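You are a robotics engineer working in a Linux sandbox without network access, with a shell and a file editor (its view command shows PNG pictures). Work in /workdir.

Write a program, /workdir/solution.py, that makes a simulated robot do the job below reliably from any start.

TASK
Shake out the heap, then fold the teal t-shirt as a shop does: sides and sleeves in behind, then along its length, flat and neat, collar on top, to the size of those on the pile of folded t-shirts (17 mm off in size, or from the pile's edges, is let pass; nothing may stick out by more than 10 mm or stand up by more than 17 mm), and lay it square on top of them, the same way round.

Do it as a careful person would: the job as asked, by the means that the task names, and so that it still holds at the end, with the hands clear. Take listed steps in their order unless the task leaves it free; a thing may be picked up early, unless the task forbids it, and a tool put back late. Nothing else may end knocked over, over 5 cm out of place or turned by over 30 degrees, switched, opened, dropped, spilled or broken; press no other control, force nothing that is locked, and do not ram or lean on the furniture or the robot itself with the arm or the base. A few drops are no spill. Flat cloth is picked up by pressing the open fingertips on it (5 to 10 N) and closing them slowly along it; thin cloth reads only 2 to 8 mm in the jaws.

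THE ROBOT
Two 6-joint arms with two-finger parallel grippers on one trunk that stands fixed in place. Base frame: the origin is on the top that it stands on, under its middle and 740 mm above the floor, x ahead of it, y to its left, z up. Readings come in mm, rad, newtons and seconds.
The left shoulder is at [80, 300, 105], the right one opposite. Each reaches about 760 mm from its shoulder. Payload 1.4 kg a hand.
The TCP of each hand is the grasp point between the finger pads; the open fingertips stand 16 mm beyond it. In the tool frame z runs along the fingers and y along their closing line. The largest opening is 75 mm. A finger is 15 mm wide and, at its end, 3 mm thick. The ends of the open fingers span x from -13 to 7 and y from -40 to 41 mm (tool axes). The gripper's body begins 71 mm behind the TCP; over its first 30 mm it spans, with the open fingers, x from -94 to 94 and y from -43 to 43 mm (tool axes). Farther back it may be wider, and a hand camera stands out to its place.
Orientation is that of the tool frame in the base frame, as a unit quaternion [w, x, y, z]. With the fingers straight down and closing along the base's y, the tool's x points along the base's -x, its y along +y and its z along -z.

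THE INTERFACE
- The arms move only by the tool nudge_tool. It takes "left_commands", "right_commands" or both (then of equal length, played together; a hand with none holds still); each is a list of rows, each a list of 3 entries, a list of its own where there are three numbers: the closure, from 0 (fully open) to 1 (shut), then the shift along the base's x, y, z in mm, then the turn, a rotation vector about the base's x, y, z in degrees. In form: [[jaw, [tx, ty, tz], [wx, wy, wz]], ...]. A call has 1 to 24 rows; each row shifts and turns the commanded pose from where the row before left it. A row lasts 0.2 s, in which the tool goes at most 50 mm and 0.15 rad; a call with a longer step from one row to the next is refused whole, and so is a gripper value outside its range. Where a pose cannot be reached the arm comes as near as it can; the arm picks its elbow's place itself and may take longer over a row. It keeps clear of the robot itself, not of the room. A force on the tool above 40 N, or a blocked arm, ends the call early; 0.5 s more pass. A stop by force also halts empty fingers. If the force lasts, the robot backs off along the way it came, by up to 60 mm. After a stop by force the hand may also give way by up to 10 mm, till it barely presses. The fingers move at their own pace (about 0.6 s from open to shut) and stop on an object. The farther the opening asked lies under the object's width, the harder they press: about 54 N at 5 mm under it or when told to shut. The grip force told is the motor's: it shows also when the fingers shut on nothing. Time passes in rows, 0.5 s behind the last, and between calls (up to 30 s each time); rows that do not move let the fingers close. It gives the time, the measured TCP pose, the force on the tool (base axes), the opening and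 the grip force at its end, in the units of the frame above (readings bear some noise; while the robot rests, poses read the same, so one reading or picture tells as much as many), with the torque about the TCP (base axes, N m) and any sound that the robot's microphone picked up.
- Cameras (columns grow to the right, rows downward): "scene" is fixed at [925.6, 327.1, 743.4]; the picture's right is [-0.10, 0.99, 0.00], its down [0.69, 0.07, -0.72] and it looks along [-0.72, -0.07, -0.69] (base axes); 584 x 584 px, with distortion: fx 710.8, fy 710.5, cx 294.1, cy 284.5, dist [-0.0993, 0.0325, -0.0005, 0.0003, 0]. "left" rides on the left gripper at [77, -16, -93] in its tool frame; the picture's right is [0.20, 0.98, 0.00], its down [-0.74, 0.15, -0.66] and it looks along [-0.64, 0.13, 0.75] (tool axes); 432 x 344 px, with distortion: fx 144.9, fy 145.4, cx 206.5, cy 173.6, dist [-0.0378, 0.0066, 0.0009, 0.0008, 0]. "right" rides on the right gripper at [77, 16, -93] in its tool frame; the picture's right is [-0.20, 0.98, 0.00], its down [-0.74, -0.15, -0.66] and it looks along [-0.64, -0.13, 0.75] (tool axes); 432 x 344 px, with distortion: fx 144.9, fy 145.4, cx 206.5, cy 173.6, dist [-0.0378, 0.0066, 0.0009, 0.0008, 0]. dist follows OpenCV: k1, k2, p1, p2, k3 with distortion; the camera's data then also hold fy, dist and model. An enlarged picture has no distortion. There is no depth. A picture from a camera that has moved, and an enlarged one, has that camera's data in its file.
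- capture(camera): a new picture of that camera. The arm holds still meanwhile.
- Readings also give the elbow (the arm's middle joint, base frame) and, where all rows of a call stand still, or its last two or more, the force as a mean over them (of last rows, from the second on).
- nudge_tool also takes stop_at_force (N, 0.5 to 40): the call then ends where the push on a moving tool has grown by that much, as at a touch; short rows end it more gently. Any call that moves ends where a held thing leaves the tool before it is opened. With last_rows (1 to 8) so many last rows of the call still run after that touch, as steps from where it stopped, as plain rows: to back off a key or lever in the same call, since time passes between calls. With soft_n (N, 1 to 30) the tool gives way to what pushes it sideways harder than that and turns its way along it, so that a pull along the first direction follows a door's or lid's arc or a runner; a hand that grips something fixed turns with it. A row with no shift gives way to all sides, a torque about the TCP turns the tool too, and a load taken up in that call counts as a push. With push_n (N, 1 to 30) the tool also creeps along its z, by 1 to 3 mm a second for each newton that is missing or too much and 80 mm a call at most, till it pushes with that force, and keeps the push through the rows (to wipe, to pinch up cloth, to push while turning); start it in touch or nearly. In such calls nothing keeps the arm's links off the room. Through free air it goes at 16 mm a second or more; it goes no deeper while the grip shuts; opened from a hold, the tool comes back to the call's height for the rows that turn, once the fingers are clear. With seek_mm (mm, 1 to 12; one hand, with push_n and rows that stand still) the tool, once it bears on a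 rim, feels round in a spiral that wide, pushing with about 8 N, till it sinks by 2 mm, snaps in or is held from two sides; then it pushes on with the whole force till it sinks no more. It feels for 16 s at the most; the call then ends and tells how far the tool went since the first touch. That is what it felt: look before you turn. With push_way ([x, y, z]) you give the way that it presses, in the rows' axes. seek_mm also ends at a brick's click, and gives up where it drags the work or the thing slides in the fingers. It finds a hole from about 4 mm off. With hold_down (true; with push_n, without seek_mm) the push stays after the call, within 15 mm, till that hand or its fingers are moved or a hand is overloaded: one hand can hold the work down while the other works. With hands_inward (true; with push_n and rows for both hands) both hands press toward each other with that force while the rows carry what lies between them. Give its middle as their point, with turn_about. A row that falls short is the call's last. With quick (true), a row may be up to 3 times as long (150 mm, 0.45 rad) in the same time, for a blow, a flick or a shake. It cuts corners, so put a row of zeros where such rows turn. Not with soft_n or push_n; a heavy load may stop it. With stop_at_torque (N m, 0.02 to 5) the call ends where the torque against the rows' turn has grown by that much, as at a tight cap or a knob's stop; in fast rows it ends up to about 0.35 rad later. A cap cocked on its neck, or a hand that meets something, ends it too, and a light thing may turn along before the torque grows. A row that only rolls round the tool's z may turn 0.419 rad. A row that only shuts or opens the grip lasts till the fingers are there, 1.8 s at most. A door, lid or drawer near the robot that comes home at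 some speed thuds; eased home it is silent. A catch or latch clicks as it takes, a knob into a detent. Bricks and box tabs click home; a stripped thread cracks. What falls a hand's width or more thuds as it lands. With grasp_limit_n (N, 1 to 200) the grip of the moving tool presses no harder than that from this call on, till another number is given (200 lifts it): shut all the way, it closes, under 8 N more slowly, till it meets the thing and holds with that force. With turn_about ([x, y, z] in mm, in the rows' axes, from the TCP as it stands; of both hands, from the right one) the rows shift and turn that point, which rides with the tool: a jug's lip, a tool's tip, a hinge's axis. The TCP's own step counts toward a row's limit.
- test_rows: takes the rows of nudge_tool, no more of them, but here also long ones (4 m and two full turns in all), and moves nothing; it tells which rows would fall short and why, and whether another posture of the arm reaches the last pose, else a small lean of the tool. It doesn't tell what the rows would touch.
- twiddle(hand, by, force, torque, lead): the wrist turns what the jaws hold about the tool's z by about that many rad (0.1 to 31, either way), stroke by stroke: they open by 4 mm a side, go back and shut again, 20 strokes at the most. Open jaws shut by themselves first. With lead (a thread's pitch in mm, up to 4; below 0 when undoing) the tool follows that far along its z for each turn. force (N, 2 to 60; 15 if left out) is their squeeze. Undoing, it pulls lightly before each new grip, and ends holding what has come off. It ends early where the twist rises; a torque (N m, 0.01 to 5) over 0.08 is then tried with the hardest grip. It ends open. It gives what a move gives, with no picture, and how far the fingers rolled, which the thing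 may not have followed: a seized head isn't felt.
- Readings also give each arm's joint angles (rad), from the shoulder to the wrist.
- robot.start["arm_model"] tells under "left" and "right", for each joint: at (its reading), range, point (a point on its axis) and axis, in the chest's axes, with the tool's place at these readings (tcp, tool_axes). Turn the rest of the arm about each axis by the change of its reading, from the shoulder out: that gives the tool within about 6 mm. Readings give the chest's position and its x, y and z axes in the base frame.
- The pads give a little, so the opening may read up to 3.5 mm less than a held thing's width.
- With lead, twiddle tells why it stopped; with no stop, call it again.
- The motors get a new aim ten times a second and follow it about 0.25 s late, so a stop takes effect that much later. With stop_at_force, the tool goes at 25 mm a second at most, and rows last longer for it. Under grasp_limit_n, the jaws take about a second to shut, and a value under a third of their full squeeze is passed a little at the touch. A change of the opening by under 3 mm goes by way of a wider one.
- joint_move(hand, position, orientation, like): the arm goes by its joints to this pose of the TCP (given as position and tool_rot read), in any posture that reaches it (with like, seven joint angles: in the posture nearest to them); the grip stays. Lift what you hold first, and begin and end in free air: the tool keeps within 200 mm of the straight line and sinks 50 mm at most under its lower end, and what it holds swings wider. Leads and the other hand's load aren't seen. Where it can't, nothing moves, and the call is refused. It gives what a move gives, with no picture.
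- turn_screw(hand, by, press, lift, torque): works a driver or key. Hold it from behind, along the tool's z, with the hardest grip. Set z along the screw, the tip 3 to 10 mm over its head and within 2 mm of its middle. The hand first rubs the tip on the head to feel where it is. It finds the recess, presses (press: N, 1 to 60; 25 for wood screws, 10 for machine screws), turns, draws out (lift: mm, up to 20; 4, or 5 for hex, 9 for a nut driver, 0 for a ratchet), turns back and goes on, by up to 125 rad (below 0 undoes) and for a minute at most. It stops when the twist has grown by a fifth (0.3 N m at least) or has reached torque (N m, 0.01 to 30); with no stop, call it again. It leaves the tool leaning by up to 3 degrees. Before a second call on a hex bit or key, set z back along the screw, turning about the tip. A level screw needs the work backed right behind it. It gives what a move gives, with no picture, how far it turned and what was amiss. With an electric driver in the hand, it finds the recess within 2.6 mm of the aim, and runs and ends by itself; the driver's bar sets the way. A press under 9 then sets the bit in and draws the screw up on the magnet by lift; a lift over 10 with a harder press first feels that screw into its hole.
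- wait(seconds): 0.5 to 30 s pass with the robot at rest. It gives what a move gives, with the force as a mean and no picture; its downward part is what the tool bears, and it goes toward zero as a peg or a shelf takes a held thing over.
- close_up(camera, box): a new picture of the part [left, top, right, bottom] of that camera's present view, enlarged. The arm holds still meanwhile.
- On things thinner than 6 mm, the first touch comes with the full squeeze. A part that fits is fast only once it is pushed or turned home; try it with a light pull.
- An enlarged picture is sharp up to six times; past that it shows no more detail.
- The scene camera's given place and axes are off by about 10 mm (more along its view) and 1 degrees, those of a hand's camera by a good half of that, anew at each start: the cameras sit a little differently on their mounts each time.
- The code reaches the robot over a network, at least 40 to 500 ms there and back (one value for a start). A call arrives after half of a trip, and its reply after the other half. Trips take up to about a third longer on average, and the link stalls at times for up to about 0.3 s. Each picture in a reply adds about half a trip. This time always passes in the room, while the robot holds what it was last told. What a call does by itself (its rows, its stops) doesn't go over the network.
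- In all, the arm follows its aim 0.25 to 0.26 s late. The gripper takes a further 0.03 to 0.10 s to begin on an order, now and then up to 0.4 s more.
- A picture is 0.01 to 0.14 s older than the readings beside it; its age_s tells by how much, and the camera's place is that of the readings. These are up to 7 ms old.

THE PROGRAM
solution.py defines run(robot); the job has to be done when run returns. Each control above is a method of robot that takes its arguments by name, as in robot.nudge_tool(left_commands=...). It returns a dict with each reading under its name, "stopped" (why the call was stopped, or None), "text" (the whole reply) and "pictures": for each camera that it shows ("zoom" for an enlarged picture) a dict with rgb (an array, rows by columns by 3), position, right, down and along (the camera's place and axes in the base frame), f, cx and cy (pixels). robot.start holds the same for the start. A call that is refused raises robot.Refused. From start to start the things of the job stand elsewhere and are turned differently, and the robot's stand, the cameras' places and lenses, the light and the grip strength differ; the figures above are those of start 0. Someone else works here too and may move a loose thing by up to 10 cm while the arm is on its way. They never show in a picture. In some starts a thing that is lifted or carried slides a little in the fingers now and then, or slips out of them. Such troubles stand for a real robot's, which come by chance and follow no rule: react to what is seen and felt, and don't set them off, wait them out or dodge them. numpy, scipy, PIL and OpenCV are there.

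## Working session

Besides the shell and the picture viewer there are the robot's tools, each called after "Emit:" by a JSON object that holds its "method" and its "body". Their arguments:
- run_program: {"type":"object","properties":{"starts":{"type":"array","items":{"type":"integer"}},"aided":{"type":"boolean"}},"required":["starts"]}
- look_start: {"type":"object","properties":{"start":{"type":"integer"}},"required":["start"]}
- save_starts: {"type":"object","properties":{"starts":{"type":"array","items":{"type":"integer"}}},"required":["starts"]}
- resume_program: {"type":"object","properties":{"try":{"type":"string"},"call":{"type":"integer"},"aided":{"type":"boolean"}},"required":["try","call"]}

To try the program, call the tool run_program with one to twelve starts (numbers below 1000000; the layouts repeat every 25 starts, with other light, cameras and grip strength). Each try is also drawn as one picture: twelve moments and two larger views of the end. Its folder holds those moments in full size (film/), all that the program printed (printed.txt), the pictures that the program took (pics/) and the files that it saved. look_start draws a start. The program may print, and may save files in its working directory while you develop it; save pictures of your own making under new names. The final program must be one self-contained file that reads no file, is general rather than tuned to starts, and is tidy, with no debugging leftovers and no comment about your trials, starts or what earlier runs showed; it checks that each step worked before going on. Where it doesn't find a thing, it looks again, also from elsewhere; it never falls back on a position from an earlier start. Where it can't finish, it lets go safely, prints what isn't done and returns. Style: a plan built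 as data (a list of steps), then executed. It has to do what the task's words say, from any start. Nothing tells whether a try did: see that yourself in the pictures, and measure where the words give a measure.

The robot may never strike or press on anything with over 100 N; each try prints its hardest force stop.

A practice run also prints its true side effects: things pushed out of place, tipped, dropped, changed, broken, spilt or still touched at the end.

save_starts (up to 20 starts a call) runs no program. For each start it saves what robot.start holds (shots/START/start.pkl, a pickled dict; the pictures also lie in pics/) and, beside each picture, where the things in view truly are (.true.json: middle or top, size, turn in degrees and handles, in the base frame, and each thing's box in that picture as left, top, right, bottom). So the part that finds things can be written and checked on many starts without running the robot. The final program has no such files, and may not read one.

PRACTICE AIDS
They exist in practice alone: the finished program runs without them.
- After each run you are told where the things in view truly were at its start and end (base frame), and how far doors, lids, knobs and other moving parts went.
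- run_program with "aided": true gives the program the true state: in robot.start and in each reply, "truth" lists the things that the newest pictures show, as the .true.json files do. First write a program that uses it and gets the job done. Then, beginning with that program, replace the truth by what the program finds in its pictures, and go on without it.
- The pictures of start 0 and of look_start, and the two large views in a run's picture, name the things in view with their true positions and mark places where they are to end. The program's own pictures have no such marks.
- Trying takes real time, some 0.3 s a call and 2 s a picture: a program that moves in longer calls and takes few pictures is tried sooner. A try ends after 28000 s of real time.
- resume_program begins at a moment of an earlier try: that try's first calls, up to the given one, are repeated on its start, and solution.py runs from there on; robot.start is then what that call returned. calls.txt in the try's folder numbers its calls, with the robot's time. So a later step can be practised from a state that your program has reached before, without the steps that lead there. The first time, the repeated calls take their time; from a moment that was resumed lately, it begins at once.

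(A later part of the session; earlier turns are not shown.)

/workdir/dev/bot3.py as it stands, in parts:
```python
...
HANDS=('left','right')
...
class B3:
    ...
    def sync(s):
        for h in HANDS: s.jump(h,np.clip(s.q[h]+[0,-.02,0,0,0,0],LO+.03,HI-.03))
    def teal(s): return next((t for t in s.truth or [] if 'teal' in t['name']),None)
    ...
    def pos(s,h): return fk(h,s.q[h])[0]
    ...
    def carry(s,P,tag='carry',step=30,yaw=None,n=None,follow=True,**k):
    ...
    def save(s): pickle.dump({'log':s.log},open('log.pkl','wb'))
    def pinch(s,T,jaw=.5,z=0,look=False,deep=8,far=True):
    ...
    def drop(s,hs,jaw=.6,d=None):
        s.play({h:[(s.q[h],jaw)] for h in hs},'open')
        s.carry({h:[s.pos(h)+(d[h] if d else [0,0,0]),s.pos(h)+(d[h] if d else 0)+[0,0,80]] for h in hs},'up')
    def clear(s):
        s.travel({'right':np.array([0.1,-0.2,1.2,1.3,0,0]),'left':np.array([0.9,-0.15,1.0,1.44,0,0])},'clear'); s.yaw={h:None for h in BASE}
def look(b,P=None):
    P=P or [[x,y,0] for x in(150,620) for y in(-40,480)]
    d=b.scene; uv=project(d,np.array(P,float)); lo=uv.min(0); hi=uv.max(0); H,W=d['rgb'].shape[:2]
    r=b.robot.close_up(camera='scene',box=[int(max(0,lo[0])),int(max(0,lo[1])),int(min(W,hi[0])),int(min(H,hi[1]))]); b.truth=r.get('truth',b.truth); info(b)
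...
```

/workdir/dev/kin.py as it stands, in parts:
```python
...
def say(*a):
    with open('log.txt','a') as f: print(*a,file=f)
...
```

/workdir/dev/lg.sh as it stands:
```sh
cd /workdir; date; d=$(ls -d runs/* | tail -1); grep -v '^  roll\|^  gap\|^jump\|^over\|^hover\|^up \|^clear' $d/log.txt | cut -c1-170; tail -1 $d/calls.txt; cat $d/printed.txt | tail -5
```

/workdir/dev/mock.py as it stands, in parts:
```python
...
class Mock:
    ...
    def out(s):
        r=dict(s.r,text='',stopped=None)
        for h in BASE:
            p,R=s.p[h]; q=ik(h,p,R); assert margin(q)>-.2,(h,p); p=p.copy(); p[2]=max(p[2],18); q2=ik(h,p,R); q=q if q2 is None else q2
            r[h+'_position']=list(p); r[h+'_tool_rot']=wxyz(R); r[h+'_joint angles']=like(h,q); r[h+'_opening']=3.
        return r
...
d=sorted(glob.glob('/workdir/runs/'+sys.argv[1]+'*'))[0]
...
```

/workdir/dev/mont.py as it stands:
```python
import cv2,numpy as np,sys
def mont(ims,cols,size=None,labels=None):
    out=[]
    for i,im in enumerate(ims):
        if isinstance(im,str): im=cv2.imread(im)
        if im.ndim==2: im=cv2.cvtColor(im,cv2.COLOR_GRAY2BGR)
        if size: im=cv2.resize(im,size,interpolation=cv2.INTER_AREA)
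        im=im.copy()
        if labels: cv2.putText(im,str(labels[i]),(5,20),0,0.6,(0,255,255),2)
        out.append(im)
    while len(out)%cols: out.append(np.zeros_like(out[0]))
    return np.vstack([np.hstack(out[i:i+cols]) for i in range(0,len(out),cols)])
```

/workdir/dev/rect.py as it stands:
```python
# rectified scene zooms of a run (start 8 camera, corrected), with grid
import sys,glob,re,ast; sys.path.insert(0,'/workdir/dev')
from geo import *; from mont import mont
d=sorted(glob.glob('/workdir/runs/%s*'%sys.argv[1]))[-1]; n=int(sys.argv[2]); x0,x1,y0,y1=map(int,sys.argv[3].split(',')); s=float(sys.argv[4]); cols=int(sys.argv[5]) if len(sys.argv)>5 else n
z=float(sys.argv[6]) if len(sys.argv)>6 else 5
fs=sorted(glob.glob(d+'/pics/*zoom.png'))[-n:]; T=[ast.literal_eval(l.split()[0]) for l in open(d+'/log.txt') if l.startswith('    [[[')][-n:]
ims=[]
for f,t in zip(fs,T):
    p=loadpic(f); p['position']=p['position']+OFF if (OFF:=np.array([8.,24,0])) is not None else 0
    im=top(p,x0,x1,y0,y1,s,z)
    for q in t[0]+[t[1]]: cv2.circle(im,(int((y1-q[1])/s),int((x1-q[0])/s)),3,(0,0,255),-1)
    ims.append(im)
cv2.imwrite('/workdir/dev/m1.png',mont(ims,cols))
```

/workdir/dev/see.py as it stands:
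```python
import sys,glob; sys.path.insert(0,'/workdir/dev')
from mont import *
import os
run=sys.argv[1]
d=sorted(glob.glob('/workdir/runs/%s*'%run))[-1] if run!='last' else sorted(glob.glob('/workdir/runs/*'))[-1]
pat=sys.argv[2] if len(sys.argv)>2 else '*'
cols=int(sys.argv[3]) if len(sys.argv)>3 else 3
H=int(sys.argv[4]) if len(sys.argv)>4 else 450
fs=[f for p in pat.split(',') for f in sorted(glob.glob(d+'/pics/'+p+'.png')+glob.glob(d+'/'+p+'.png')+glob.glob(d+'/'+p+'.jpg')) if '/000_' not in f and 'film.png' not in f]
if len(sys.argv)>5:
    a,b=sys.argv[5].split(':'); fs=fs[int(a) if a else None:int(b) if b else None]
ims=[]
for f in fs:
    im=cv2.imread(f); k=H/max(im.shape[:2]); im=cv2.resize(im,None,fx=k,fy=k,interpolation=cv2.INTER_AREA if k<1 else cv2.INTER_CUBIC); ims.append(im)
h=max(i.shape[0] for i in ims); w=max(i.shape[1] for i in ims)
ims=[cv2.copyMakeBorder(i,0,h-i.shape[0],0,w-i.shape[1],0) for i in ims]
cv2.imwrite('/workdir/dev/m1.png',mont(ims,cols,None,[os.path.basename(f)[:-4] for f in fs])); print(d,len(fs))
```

View /workdir/dev/m1.png

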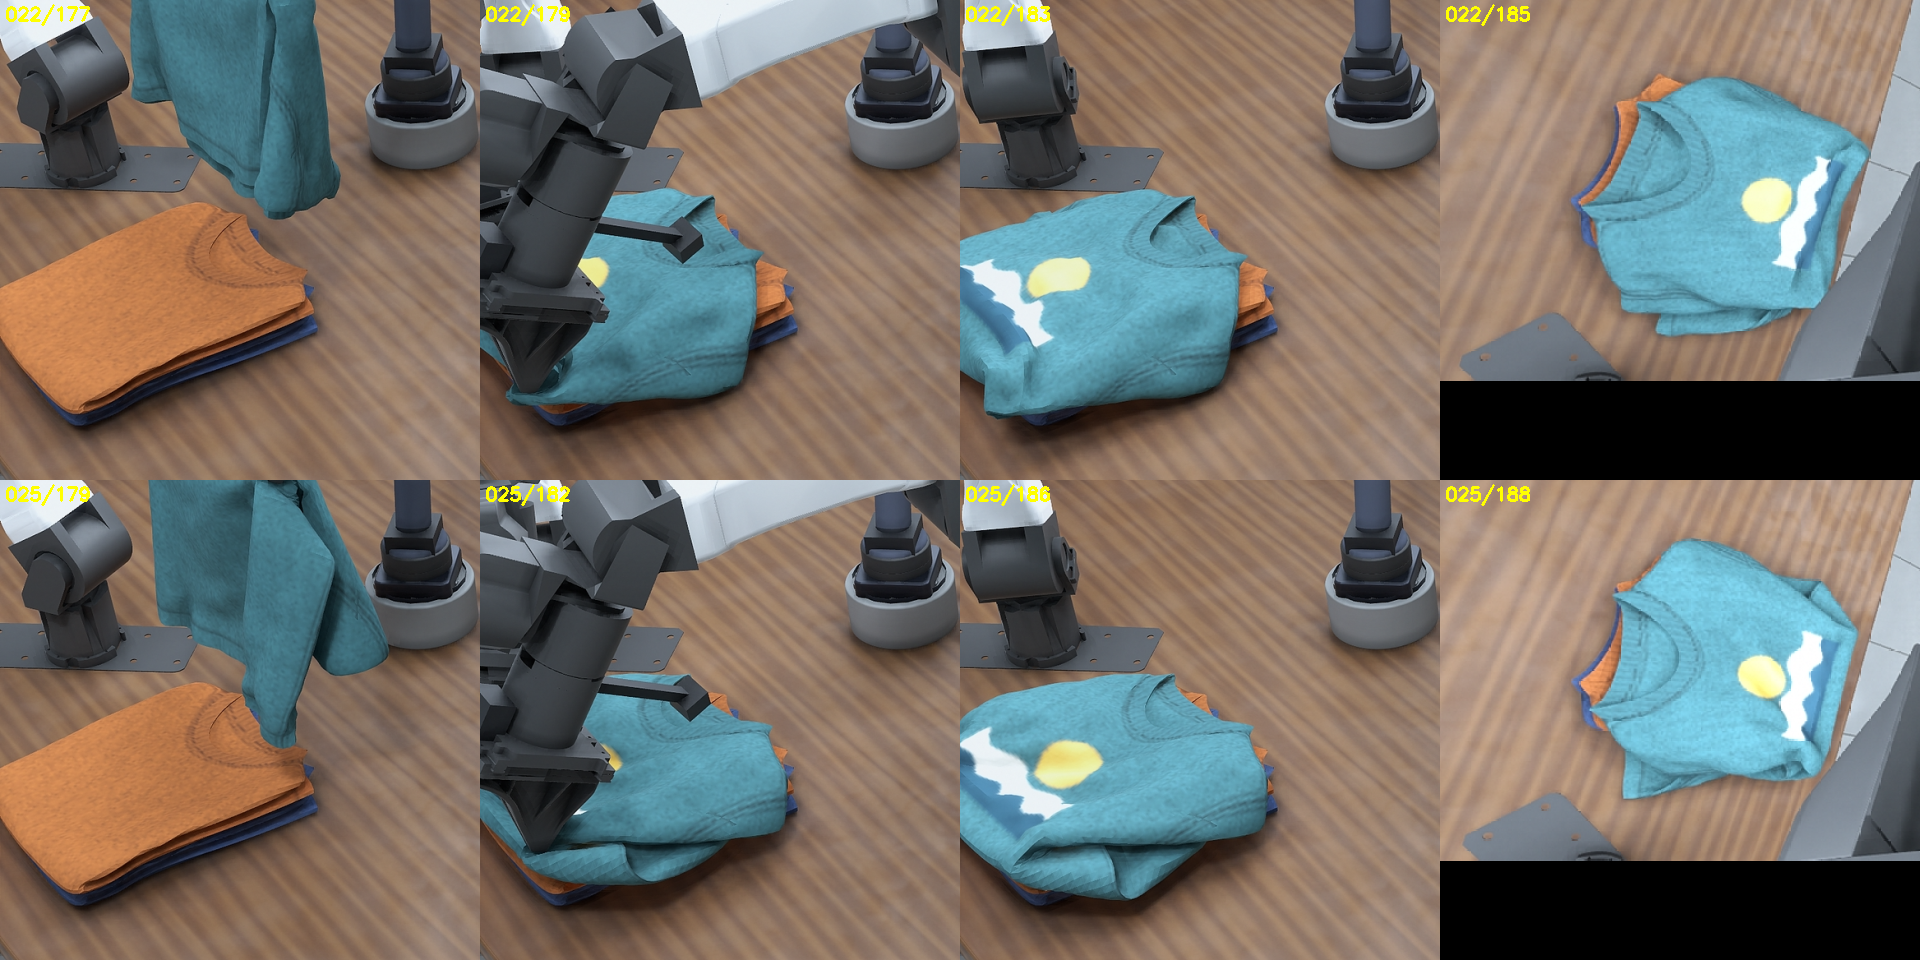

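```bash
cd /workdir; python dev/see.py 033 '*zoom' 2 900 -2:
```

```text
/workdir/runs/033_start8 2
```

View /workdir/dev/m1.png

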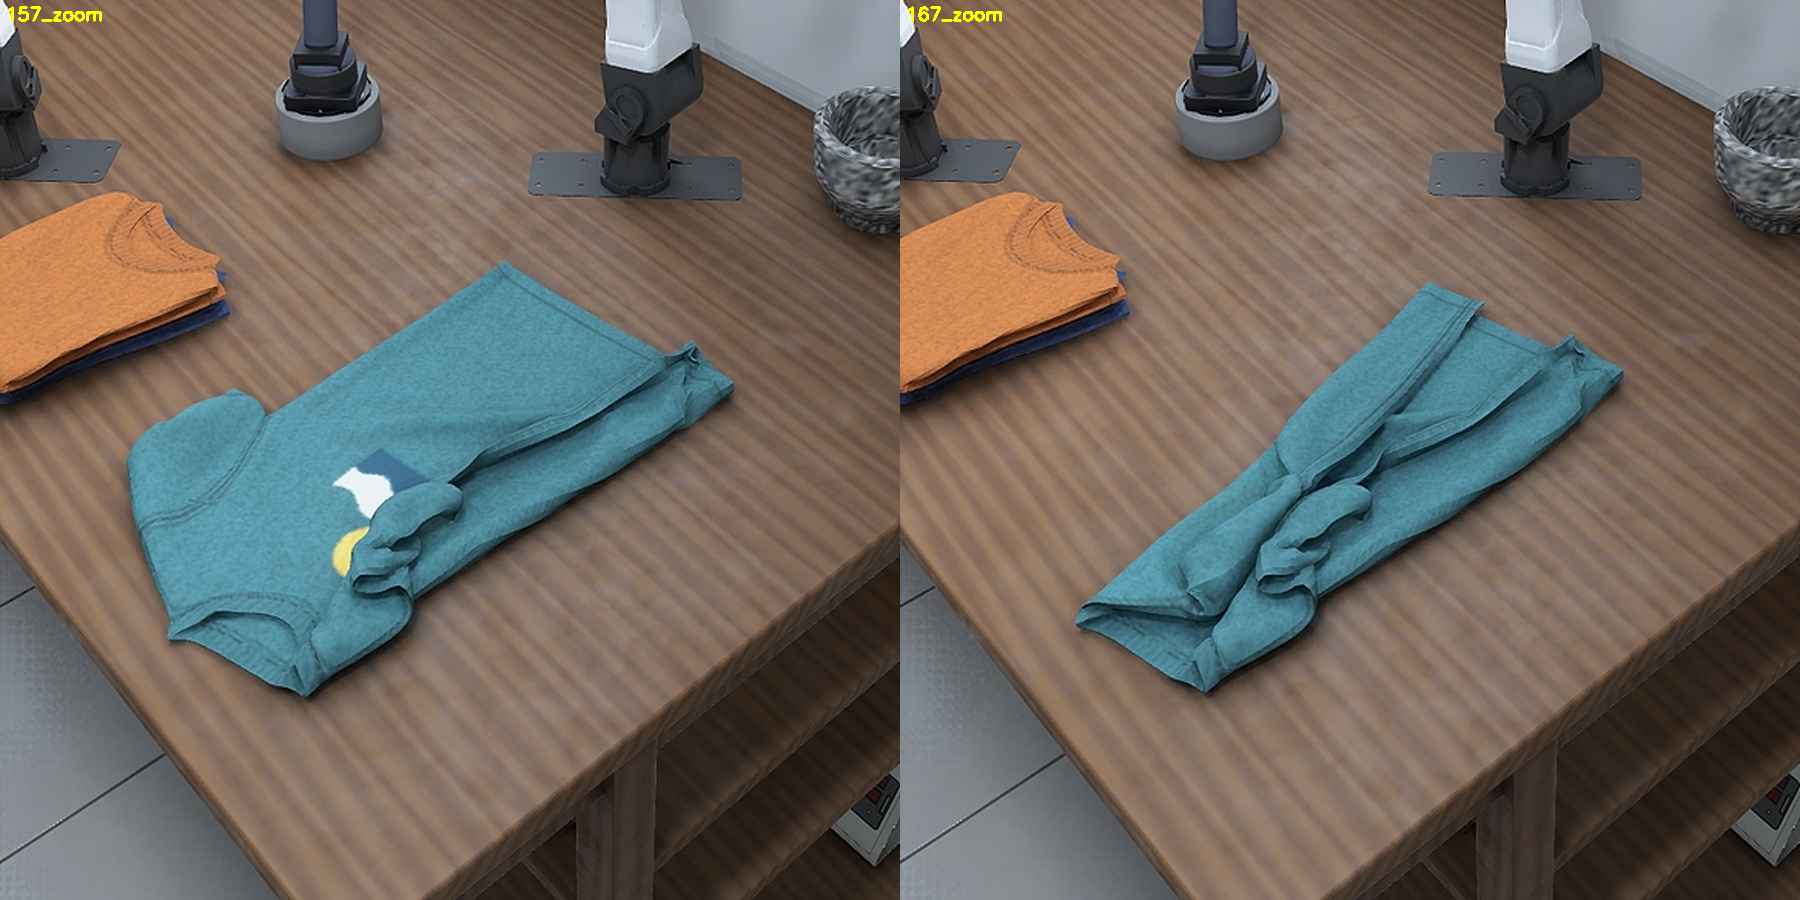

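```bash
cd /workdir; cat > solution.py <<'E'
import sys,os; sys.path.insert(0,'/workdir/dev')
from bot3 import *
Z=np.array([0,0,1.]); BOX=[[x,y,0] for x in(130,660) for y in(-110,480)]
def frame(deg): a=math.radians(deg); d=np.array([math.cos(a),math.sin(a),0]); return d,np.array([-d[1],d[0],0])
def run(robot):
    b=B3(robot); b.scene=pickle.load(open('/workdir/shots/8/start.pkl','rb'))['pictures']['scene']
    L=[l for l in pickle.load(open('/workdir/runs/031_start8/log.pkl','rb'))['log'] if l['tag']=='lift'][-1]; b.q=dict(L['q']); b.cmd=dict(L['cmd']); b.jaw={h:1. for h in HANDS}; b.yaw={'left':-44,'right':26}
    k=195; S={'left':-1,'right':1}; B2=[[x,y,z] for x in(200,660) for y in(-150,400) for z in(0,200)]
    def at(h,x,y,a,z,dz=0): return np.array([x,y,z-S[h]*dz])+frame(a)[0]*S[h]*math.sqrt(k*k-dz*dz)
    b.carry({h:[at(h,320,-10,-45,390,10),at(h,290,-70,-45,385,25)] for h in HANDS},'back'); look(b,B2)
    b.carry({h:[at(h,335,25,-45,310,25),at(h,375,90,-45,240,20)] for h in HANDS},'lay',n=9); look(b,B2)
    b.carry({h:[at(h,420,160,-47,160,12)] for h in HANDS},'lay',n=5); look(b,B2)
    b.carry({h:[at(h,465,235,-50,70),at(h,490,266,-50,26)] for h in HANDS},'lay',n=9)
    b.drop(HANDS,jaw=.5); b.clear(); look(b,BOX); b.save()
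E
TAG=lift python dev/mock.py 031 1 2>&1 | tail -1
```

```text
AssertionError: ('right', array([551.22032156,  30.93546764, 122.79939916]))
```

Emit:
{"method": "resume_program", "body": {"try": "031_start8", "call": 107, "aided": true}}

```text
start 8: the program ran to its end; ended at 252 s after 11 calls; force stops 0; side effects: none; picture: runs/034_start8/film.png
truly, at the start (base frame, mm): teal t-shirt middle [490.0, 146.0, 32.0], its own corners (two of the hem, then the upper outer ends) [[430.0, 198.0, 1.0], [488.0, 154.0, 1.0], [455.0, 42.0, 1.0], [505.0, 239.0, 1.0]], the middle of its top edge [533.0, 71.0, 5.0], 20% lying open; folded orange t-shirt middle [278.0, -161.0, 31.0], turned 44.0 degrees; folded blue t-shirt middle [270.0, -155.0, 10.0], turned 42.0 degrees; lid middle [212.0, 622.0, 126.0], turned 45.0 degrees; pickle crock middle [212.0, 622.0, 61.0], turned 45.0 degrees; stone mortar middle [99.0, 523.0, 45.0], turned 45.0 degrees
truly, at the end (base frame, mm): teal t-shirt middle [443.0, 182.0, 8.0], its own corners (two of the hem, then the upper outer ends) [[217.0, 275.0, 2.0], [328.0, 382.0, 17.0], [479.0, 69.0, 7.0], [402.0, -21.0, 5.0]], the middle of its top edge [590.0, 64.0, 8.0], 68% lying open; lid middle [212.0, 622.0, 126.0], turned 45.0 degrees; folded orange t-shirt middle [278.0, -161.0, 31.0], turned 44.0 degrees; pickle crock middle [212.0, 622.0, 61.0], turned 45.0 degrees; folded blue t-shirt middle [270.0, -155.0, 10.0], turned 42.0 degrees; stone mortar middle [99.0, 523.0, 45.0], turned 45.0 degrees
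```

```bash
cd /workdir; sh dev/lg.sh; python dev/see.py last '*zoom' 2 760 -4:
```

```text
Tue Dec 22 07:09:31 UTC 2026
back t=234.9 r17 | l 158,64,406 e 4,-2,-4 F 2,0,-3 op 2.1 | r 431,-202,358 e 5,4,-2 F 2,1,3 op 2.1  
    [[[121,71,168],[134,46,365],[356,-179,216],[379,-106,37]],[438,-211,257],[[434,-224,213],[469,-201,319],[121,71,168],[113,55,178]]] 0.17 410.0
lay t=238.0 r21 | l 241,225,257 e 3,-2,-3 F 1,-1,0 op 1.9 | r 509,-41,216 e -4,6,-4 F -1,-1,-2 op 2.1  
    [[[228,244,13],[222,214,208],[432,-35,74],[403,-37,1]],[521,-51,115],[[499,-80,89],[552,-39,178],[230,245,46],[218,238,24]]] 0.24 255.0
lay t=240.2 r15 | l 292,300,172 e 4,-2,0 F 1,-1,1 op 1.9 | r 546,20,146 e -7,2,-2 F -4,-2,-2 op 2.1  
    [[[232,248,2],[261,282,120],[464,19,8],[405,-35,1]],[563,9,39],[[589,21,103],[296,309,145],[204,235,5],[460,-42,14]]] 0.42 163.0
lay t=243.2 r21 | l 367,414,28 e 2,-2,2 F -3,-1,0 op 1.9 | r 608,118,33 e -7,1,7 F -3,-1,2 op 2.1  
open t=244.5 r10 | l 370,415,28 e 6,0,2 F -2,-1,0 op 37.1 | r 612,123,32 e -3,6,6 F 1,1,2 op 37.1  
    [[[217,275,2],[328,382,17],[479,69,7],[402,-21,5]],[590,64,8],[[648,99,2],[377,425,8],[201,264,6],[392,-21,2]]] 0.68 42.0
118 252.2 s close_up
/workdir/runs/034_start8 4
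```

View /workdir/dev/m1.png

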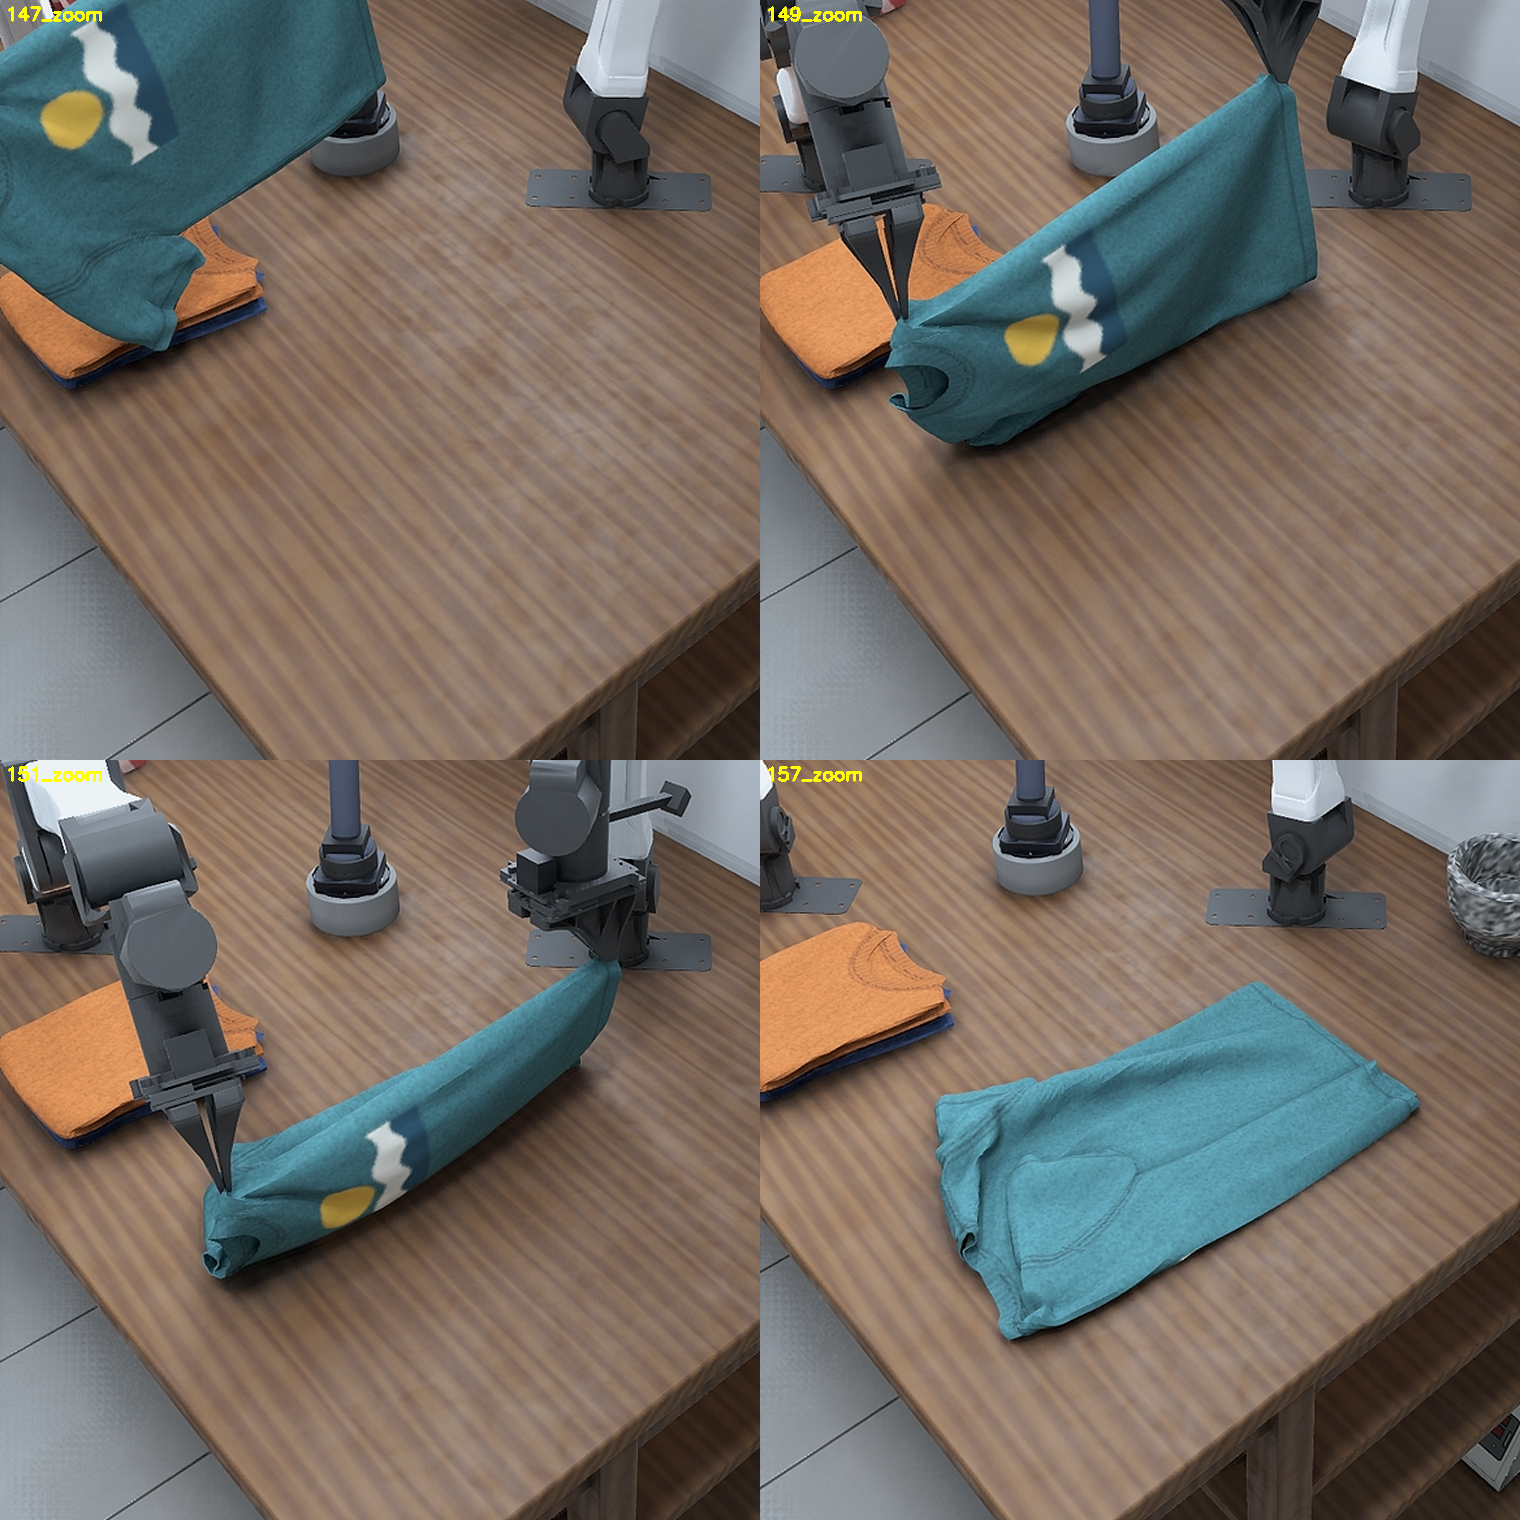

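```bash
cd /workdir; sed -i 's/assert margin(q)>-.2,(h,p); /q=ik(h,p*.97+.03*BASE[h],R) if q is None else q; /' dev/mock.py; cat >> dev/bot3.py <<'E'
Z=np.array([0,0,1.]); BOX=[[x,y,0] for x in(130,660) for y in(-110,480)]
def frame(deg): a=math.radians(deg); d=np.array([math.cos(a),math.sin(a),0]); return d,np.array([-d[1],d[0],0])
def place(H,a): d,w=frame(a); return lambda s,t,z=0:np.r_[H[:2],0]+d*s+w*t+Z*z
def arc(p,q,top,end=26):
    p=np.r_[p[:2],0]; q=np.r_[q[:2],0]
    return [p+(q-p)*(1-math.cos(t))/2+Z*(end+top*math.sin(t)) for t in np.linspace(0,math.pi,9)[1:]]
def begin(robot,run=None,tag=None,yaw=None):
    b=B3(robot); b.scene=pickle.load(open('/workdir/shots/8/start.pkl','rb'))['pictures']['scene']
    if run is None: b.sync(); return b
    L=[l for l in pickle.load(open(f'/workdir/runs/{run}_start8/log.pkl','rb'))['log'] if l['tag']==(tag or l['tag'])][-1]; b.q=dict(L['q']); b.cmd=dict(L['cmd'])
    if yaw: b.yaw=yaw; b.jaw={h:1. for h in HANDS}
    return b
def truth(b):
    t=b.teal(); C=np.array(t['own_corners'],float); N=np.array(t['neck'],float); H=C[:2].mean(0); return H,math.degrees(math.atan2(*(N-H)[1::-1]))
E
cat > solution.py <<'E'
import sys,os; sys.path.insert(0,'/workdir/dev')
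from bot3 import *
def run(robot):
    b=begin(robot,'028','clear'); H=np.array([287,303.5,0]); a=-38.6; at=place(H,a)
    G={'left':(14,136),'right':(362,-148)}
    if not b.pinch({'left':(at(*G['left'])[:2],a),'right':(at(*G['right'])[:2],None)},jaw=.55): return
    c0=at(200,0); a1=-82; c1=place(np.array([362,428.]),a1)(200,0)
    b.carry({h:[place(c0+(c1-c0)*t,a+(a1-a)*t)(G[h][0]-200,G[h][1],34) for t in np.linspace(0,1,7)] for h in HANDS},'turn',step=20)
    b.carry({'left':[b.pos('left')-Z*10]},'set'); b.drop(['left'],jaw=.5); look(b,BOX)
    H,a=truth(b)
    if 'mock' in os.getcwd(): H,a=np.array([362,428.]),-82
    at=place(H,a); p=at(12,-134)
    if not b.pinch({'left':(p[:2],a+180)},jaw=.55): return
    r=b.pos('right')
    b.carry({'left':arc(p,at(12,-54),30),'right':arc(r,r+frame(a)[1]*108,40,30)},'fold',step=14,follow=False); b.drop(HANDS,jaw=.5); b.clear(); look(b,BOX); b.save()
E
TAG=clear python dev/mock.py 028 40
```

```text
  gap 288
  stance {'left': array([-39.,   0.]), 'right': array([32., 
  gap 290
over t=215.2 r0 | l 388,405,72 e 5,4,-13 F 0,0,-1 op 3.0 | r
hover t=216.1 r0 | l 387,404,58 e 4,3,-5 F 0,0,-1 op 3.0 | r
down t=218.2 r0 | l 385,403,18 e 2,2,11 F 0,0,-1 op 3.0 | r 
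close t=219.1 r0 | l 385,403,18 e 2,2,11 F 0,0,-1 op 3.0 | r
  roll left 56 99
  roll right 0 71
  gap 184
turn t=222.4 r0 | l 504,436,28 e 5,3,-6 F 0,0,-1 op 3.0 | r 
  roll left 99 99
set t=223.3 r0 | l 503,437,21 e 5,4,-3 F 0,0,-1 op 3.0  ['']
open t=224.2 r0 | l 503,437,21 e 5,4,-3 F 0,0,-1 op 3.0  [''
  roll left 99 99
up t=225.5 r0 | l 501,437,109 e 3,4,5 F 0,0,-1 op 3.0  ['']
    [[[387,422,9],[187,185,2],[441,-34,1],[636,221,1]],[617,
  stance {'left': array([98.,  0.])}
  gap 185
over t=231.0 r0 | l 236,406,80 e 5,8,-5 F 0,0,-1 op 3.0  [''
hover t=231.9 r0 | l 235,406,57 e 4,9,-6 F 0,0,-1 op 3.0  ['
down t=234.0 r0 | l 235,402,18 e 4,4,8 F 0,0,-1 op 3.0  ['']
close t=234.9 r0 | l 235,402,18 e 4,4,8 F 0,0,-1 op 3.0  [''
  roll left -68 -75
  roll right 71 61
  gap 203
fold t=238.0 r0 | l 313,415,18 e 3,7,-8 F 0,0,-1 op 3.0 | r 
open t=238.9 r0 | l 313,415,18 e 3,7,-8 F 0,0,-1 op 3.0 | r 
  roll left -75 -75
  roll right 61 61
  gap 217
up t=240.2 r0 | l 316,414,110 e 6,5,4 F 0,0,-1 op 3.0 | r 37
  gap 227
clear t=243.3 r0 | l 226,522,383 e -6,5,2 F 0,0,-1 op 3.0 | 
    [[[387,422,9],[187,185,2],[441,-34,1],[636,221,1]],[617,
mock ok
```

Emit:
{"method": "resume_program", "body": {"try": "028_start8", "call": 99, "aided": true}}

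```text
start 8: the program crashed; ended at 243 s after 13 calls; force stops 1, the hardest at 40 N; side effects: tee is still touched; picture: runs/035_start8/film.png
truly, at the start (base frame, mm): teal t-shirt middle [490.0, 146.0, 32.0], its own corners (two of the hem, then the upper outer ends) [[430.0, 198.0, 1.0], [488.0, 154.0, 1.0], [455.0, 42.0, 1.0], [505.0, 239.0, 1.0]], the middle of its top edge [533.0, 71.0, 5.0], 20% lying open; folded orange t-shirt middle [278.0, -161.0, 31.0], turned 44.0 degrees; folded blue t-shirt middle [270.0, -155.0, 10.0], turned 42.0 degrees; lid middle [212.0, 622.0, 126.0], turned 45.0 degrees; pickle crock middle [212.0, 622.0, 61.0], turned 45.0 degrees; stone mortar middle [99.0, 523.0, 45.0], turned 45.0 degrees
truly, at the end (base frame, mm): teal t-shirt middle [412.0, 194.0, 6.0], its own corners (two of the hem, then the upper outer ends) [[516.0, 450.0, 2.0], [227.0, 351.0, 2.0], [264.0, 60.0, 1.0], [630.0, 157.0, 2.0]], the middle of its top edge [431.0, 9.0, 2.0], 85% lying open; folded orange t-shirt middle [278.0, -161.0, 31.0], turned 44.0 degrees; folded blue t-shirt middle [270.0, -155.0, 10.0], turned 42.0 degrees; stone mortar middle [99.0, 523.0, 45.0], turned 45.0 degrees; pickle crock middle [212.0, 622.0, 61.0], turned 45.0 degrees; lid middle [212.0, 622.0, 126.0], turned 45.0 degrees; long maroon tray middle [304.0, 318.0, -353.0], turned 45.0 degrees
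Traceback (most recent call last):
  File "solution.py", line 13, in run
    if not b.pinch({'left':(p[:2],a+180)},jaw=.55): return
           ~~~~~~~^^^^^^^^^^^^^^^^^^^^^^^^^^^^^^^^
  File "/workdir/dev/bot3.py", line 176, in pinch
    s.play({h:[(s.q[h],1)] for h in T},'close')
    ~~~~~~^^^^^^^^^^^^^^^^^^^^^^^^^^^^^^^^^^^^^
  File "/workdir/dev/bot3.py", line 111, in play
    s.save(); raise Stop(r['stopped'])
              ^^^^^^^^^^^^^^^^^^^^^^^^
bot3.Stop: stopped in row 1 (left hand): the force on the tool passed its limit at 40 N (the readings are from after the stop); the commanded pose is now the measured one
```

```bash
cd /workdir; sh dev/lg.sh; python dev/rect.py 035 2 130,650,-60,490 0.7 2
```

```text
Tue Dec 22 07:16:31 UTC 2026
  stance {'left': array([-39.,   0.]), 'right': array([32., 12.])}
down t=219.3 r11 | l 384,401,17 e 1,0,11 F 2,-1,9 op 33.6 | r 475,-39,22 e -3,-1,14 F 2,2,7 op 33.9  
close t=225.1 r63 | l 382,401,17 e -1,0,11 F 0,-1,11 op 5.6 | r 477,-35,21 e 0,3,13 F 1,1,4 op 2.4  
turn t=228.5 r33 | l 499,430,38 e 1,-3,4 F -4,0,-2 op 3.1 | r 268,50,30 e 2,1,-4 F 1,3,1 op 2.1  
set t=229.4 r10 | l 501,432,29 e 2,-1,5 F 1,-1,1 op 3.1  
open t=230.6 r12 | l 504,433,27 e 5,0,3 F 1,1,2 op 37.2  
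    [[[516,450,2],[227,351,2],[264,60,1],[630,157,2]],[431,9,2],[[620,111,6],[516,450,2],[227,351,2],[235,36,7]]] 0.85 35.0
  stance {'left': array([99.,  0.])}
down t=241.5 r16 | l 241,369,16 e 1,1,6 F 0,1,9 op 34.3  
close t=242.9 r11 | l 235,368,16 e -6,0,6 F -1,0,5 op 0.3 stopped in row 1 (left hand): the force on the tool passed its limit at 40 N (the readings are from after the st
112 242.9 s nudge_tool
    ~~~~~~^^^^^^^^^^^^^^^^^^^^^^^^^^^^^^^^^^^^^
  File "/workdir/dev/bot3.py", line 111, in play
    s.save(); raise Stop(r['stopped'])
              ^^^^^^^^^^^^^^^^^^^^^^^^
bot3.Stop: stopped in row 1 (left hand): the force on the tool passed its limit at 40 N (the readings are from after the stop); the commanded pose is now the measured one
```

View /workdir/dev/m1.png

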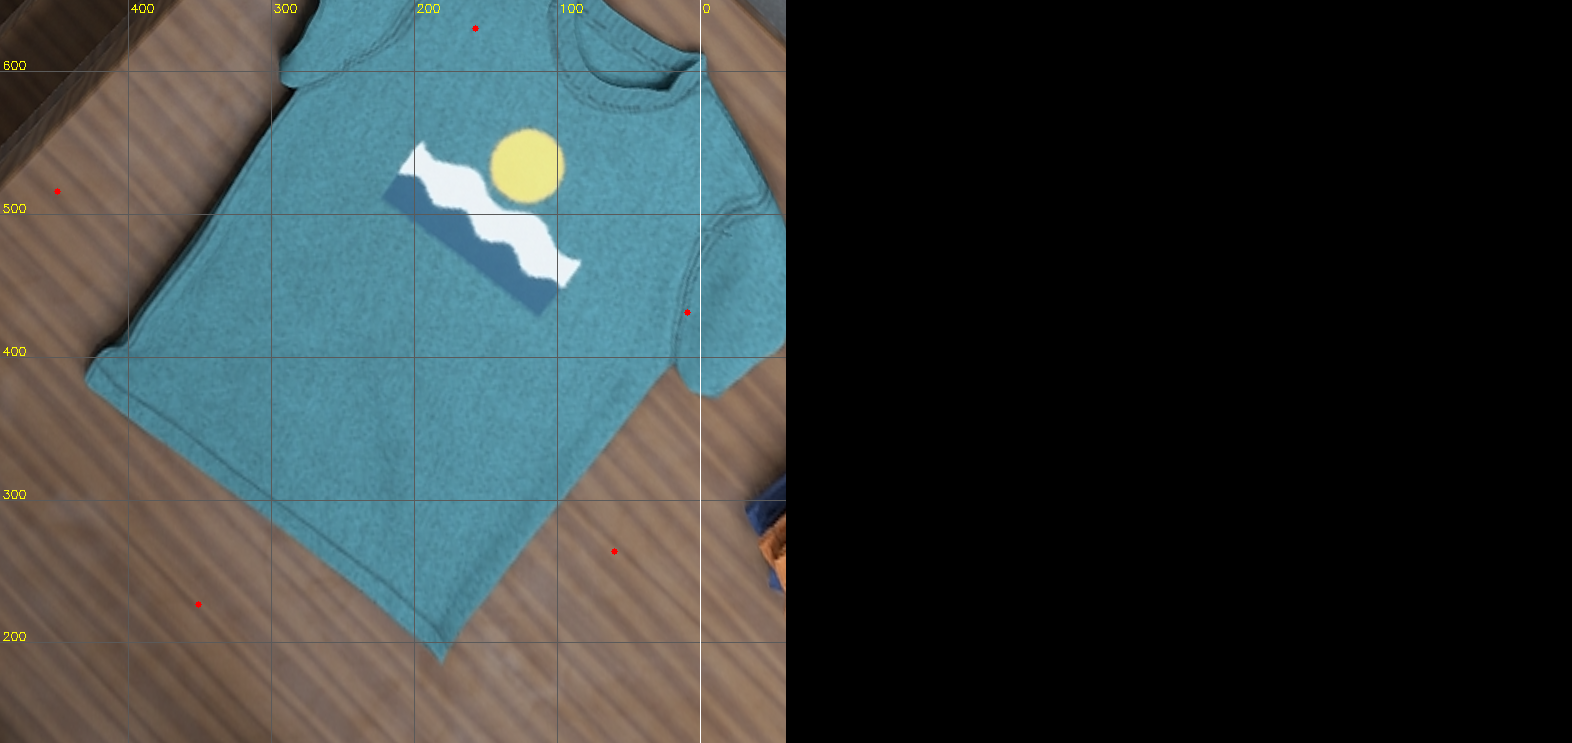

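```bash
cd /workdir; python dev/rect.py 035 1 130,680,-60,490 0.7 1; cp dev/m1.png /tmp/a.png; python dev/see.py last '*zoom' 1 785 -1:; python -c "
import cv2,numpy as np
a=cv2.imread('/tmp/a.png');b=cv2.imread('dev/m1.png');h=min(len(a),len(b));cv2.imwrite('dev/m1.png',np.hstack([a[:h],b[:h]]))"
```

```text
/workdir/runs/035_start8 1
```

View /workdir/dev/m1.png

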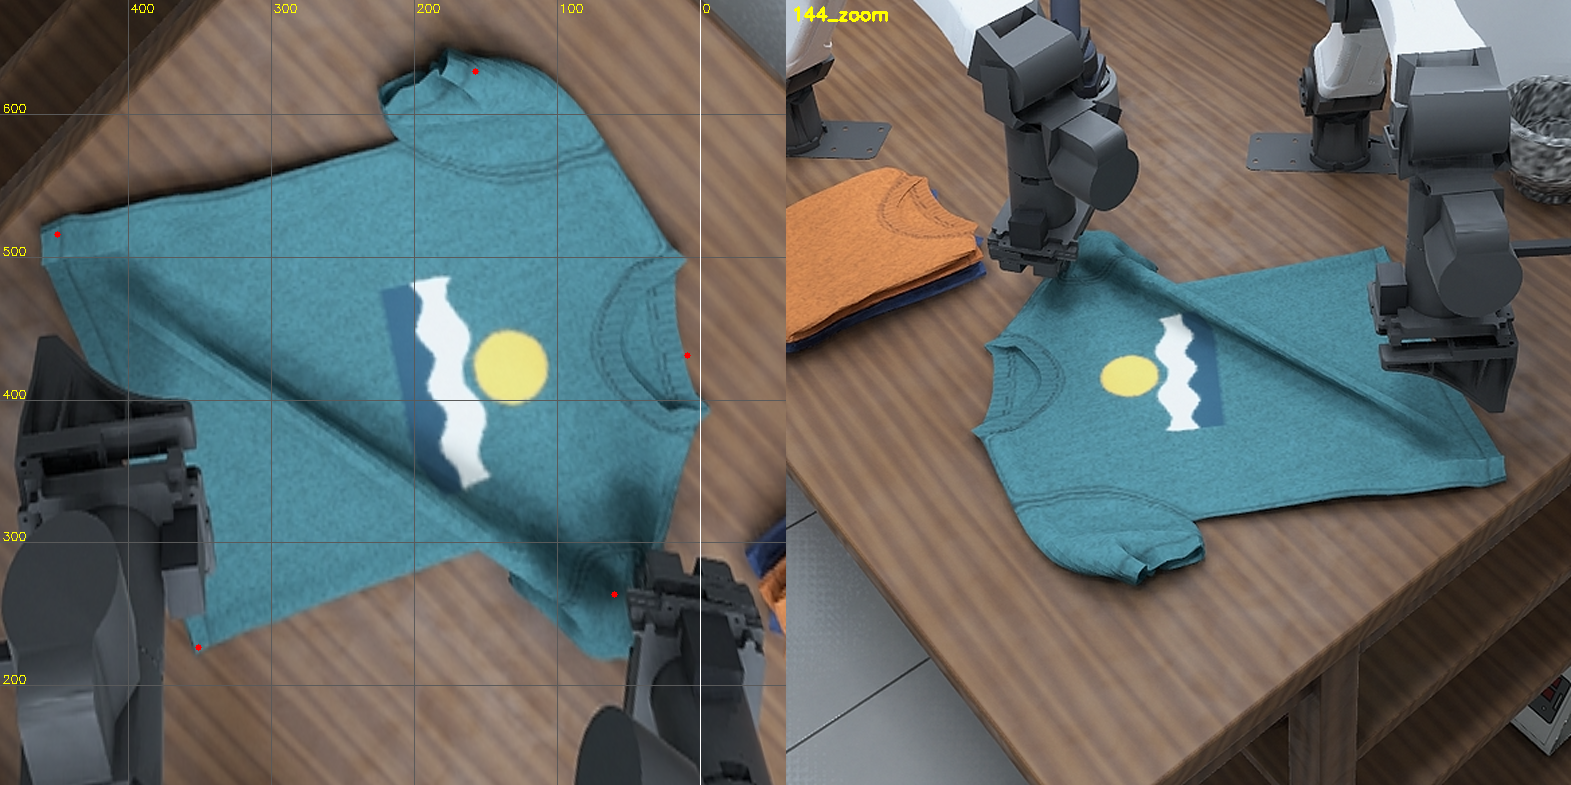

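```bash
cd /workdir; tail -6 runs/035_start8/calls.txt; cat > solution.py <<'E'
import sys,os; sys.path.insert(0,'/workdir/dev')
from bot3 import *
def run(robot):
    b=begin(robot,'035','up',{'left':None,'right':-11}); b.jaw['left']=.5
    at=place(np.array([366,428.]),-81.2); d,w=frame(-81.2)
    if not b.pinch({'left':(np.array([251,346.]),109)},jaw=.6): return
    p=at(10,-131); b.carry({'left':[at(50,-131,36),at(8,-133,36)]},'pull',step=15); look(b,BOX)
    r=b.pos('right'); say(r,(r-at(0,0))@d,(r-at(0,0))@w); q=r+w*(-2*92-2*((r-at(0,0))@w))
    b.carry({'left':arc(p,at(10,-53),28),'right':arc(r,q,38,30)},'fold',step=14,follow=False); b.drop(HANDS,jaw=.5); b.clear(); look(b,BOX); b.save()
E
TAG=up python dev/mock.py 035 1
```

```text
107 231.9 s nudge_tool
108 232.1 s close_up
109 237.9 s nudge_tool
110 239.3 s nudge_tool
111 241.5 s nudge_tool
112 242.9 s nudge_tool
    [[[516,450,2],[227,351,2],[264,60,1],[630,157,2]],[431,9
mock ok
```

Emit:
{"method": "resume_program", "body": {"try": "035_start8", "call": 108, "aided": true}}

```text
start 8: the program ran to its end; ended at 259 s after 11 calls; force stops 0; side effects: none; picture: runs/036_start8/film.png
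truly, at the start (base frame, mm): teal t-shirt middle [490.0, 146.0, 32.0], its own corners (two of the hem, then the upper outer ends) [[430.0, 198.0, 1.0], [488.0, 154.0, 1.0], [455.0, 42.0, 1.0], [505.0, 239.0, 1.0]], the middle of its top edge [533.0, 71.0, 5.0], 20% lying open; folded orange t-shirt middle [278.0, -161.0, 31.0], turned 44.0 degrees; folded blue t-shirt middle [270.0, -155.0, 10.0], turned 42.0 degrees; lid middle [212.0, 622.0, 126.0], turned 45.0 degrees; pickle crock middle [212.0, 622.0, 61.0], turned 45.0 degrees; stone mortar middle [99.0, 523.0, 45.0], turned 45.0 degrees
truly, at the end (base frame, mm): teal t-shirt middle [421.0, 211.0, 6.0], its own corners (two of the hem, then the upper outer ends) [[513.0, 458.0, 6.0], [289.0, 405.0, 13.0], [306.0, 65.0, 5.0], [630.0, 157.0, 4.0]], the middle of its top edge [429.0, 11.0, 2.0], 75% lying open; lid middle [212.0, 622.0, 126.0], turned 45.0 degrees; folded orange t-shirt middle [278.0, -161.0, 31.0], turned 44.0 degrees; pickle crock middle [212.0, 622.0, 61.0], turned 45.0 degrees; stone mortar middle [99.0, 523.0, 45.0], turned 45.0 degrees; folded blue t-shirt middle [270.0, -155.0, 10.0], turned 42.0 degrees
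```

```bash
cd /workdir; sh dev/lg.sh; cat > dev/two.sh <<'E'
# last state of the last run: rectified and plain, plus optional earlier plain views
cd /workdir; r=$(ls -d runs/* | tail -1 | cut -c6-8); python dev/rect.py $r 1 ${2:-130,680,-60,490} 0.8 1 8; cp dev/m1.png /tmp/a.png; python dev/see.py last '*zoom' ${1:-1} 688 -${1:-1}: >/dev/null; python -c "
import cv2,numpy as np
a=cv2.imread('/tmp/a.png');b=cv2.imread('dev/m1.png');h=max(len(a),len(b));p=lambda i:cv2.copyMakeBorder(i,0,h-len(i),0,0,0);cv2.imwrite('dev/m1.png',np.hstack([p(b),p(a)]))"
E
sh dev/two.sh 2
```

```text
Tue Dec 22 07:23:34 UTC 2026
  stance {'left': array([109.,   0.])}
down t=241.5 r17 | l 252,347,17 e 1,1,7 F -1,1,10 op 30.3  
close t=247.2 r46 | l 254,345,17 e 3,-1,7 F -1,1,11 op 3.3  
pull t=249.0 r15 | l 238,402,37 e 3,2,1 F 0,-2,-1 op 3.2  
    [[[513,458,5],[228,400,3],[260,64,1],[630,157,4]],[428,12,2],[[609,101,8],[513,458,5],[226,403,15],[222,39,6]]] 0.94 31.0
[265.82098837  48.92534017  34.        ] 359.2863676560385 -156.99279636193378
fold t=252.4 r25 | l 317,410,28 e 2,0,2 F 0,1,1 op 3.2 | r 396,70,37 e 1,1,7 F 0,1,1 op 2.2  
open t=253.6 r11 | l 319,411,26 e 4,1,0 F 0,1,2 op 37.4 | r 395,70,30 e 1,1,0 F -3,-2,0 op 37.2  
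    [[[513,458,6],[289,405,13],[306,65,5],[630,157,4]],[429,11,2],[[610,101,8],[513,458,6],[282,421,2],[382,-12,8]]] 0.75 31.0
119 258.3 s close_up
```

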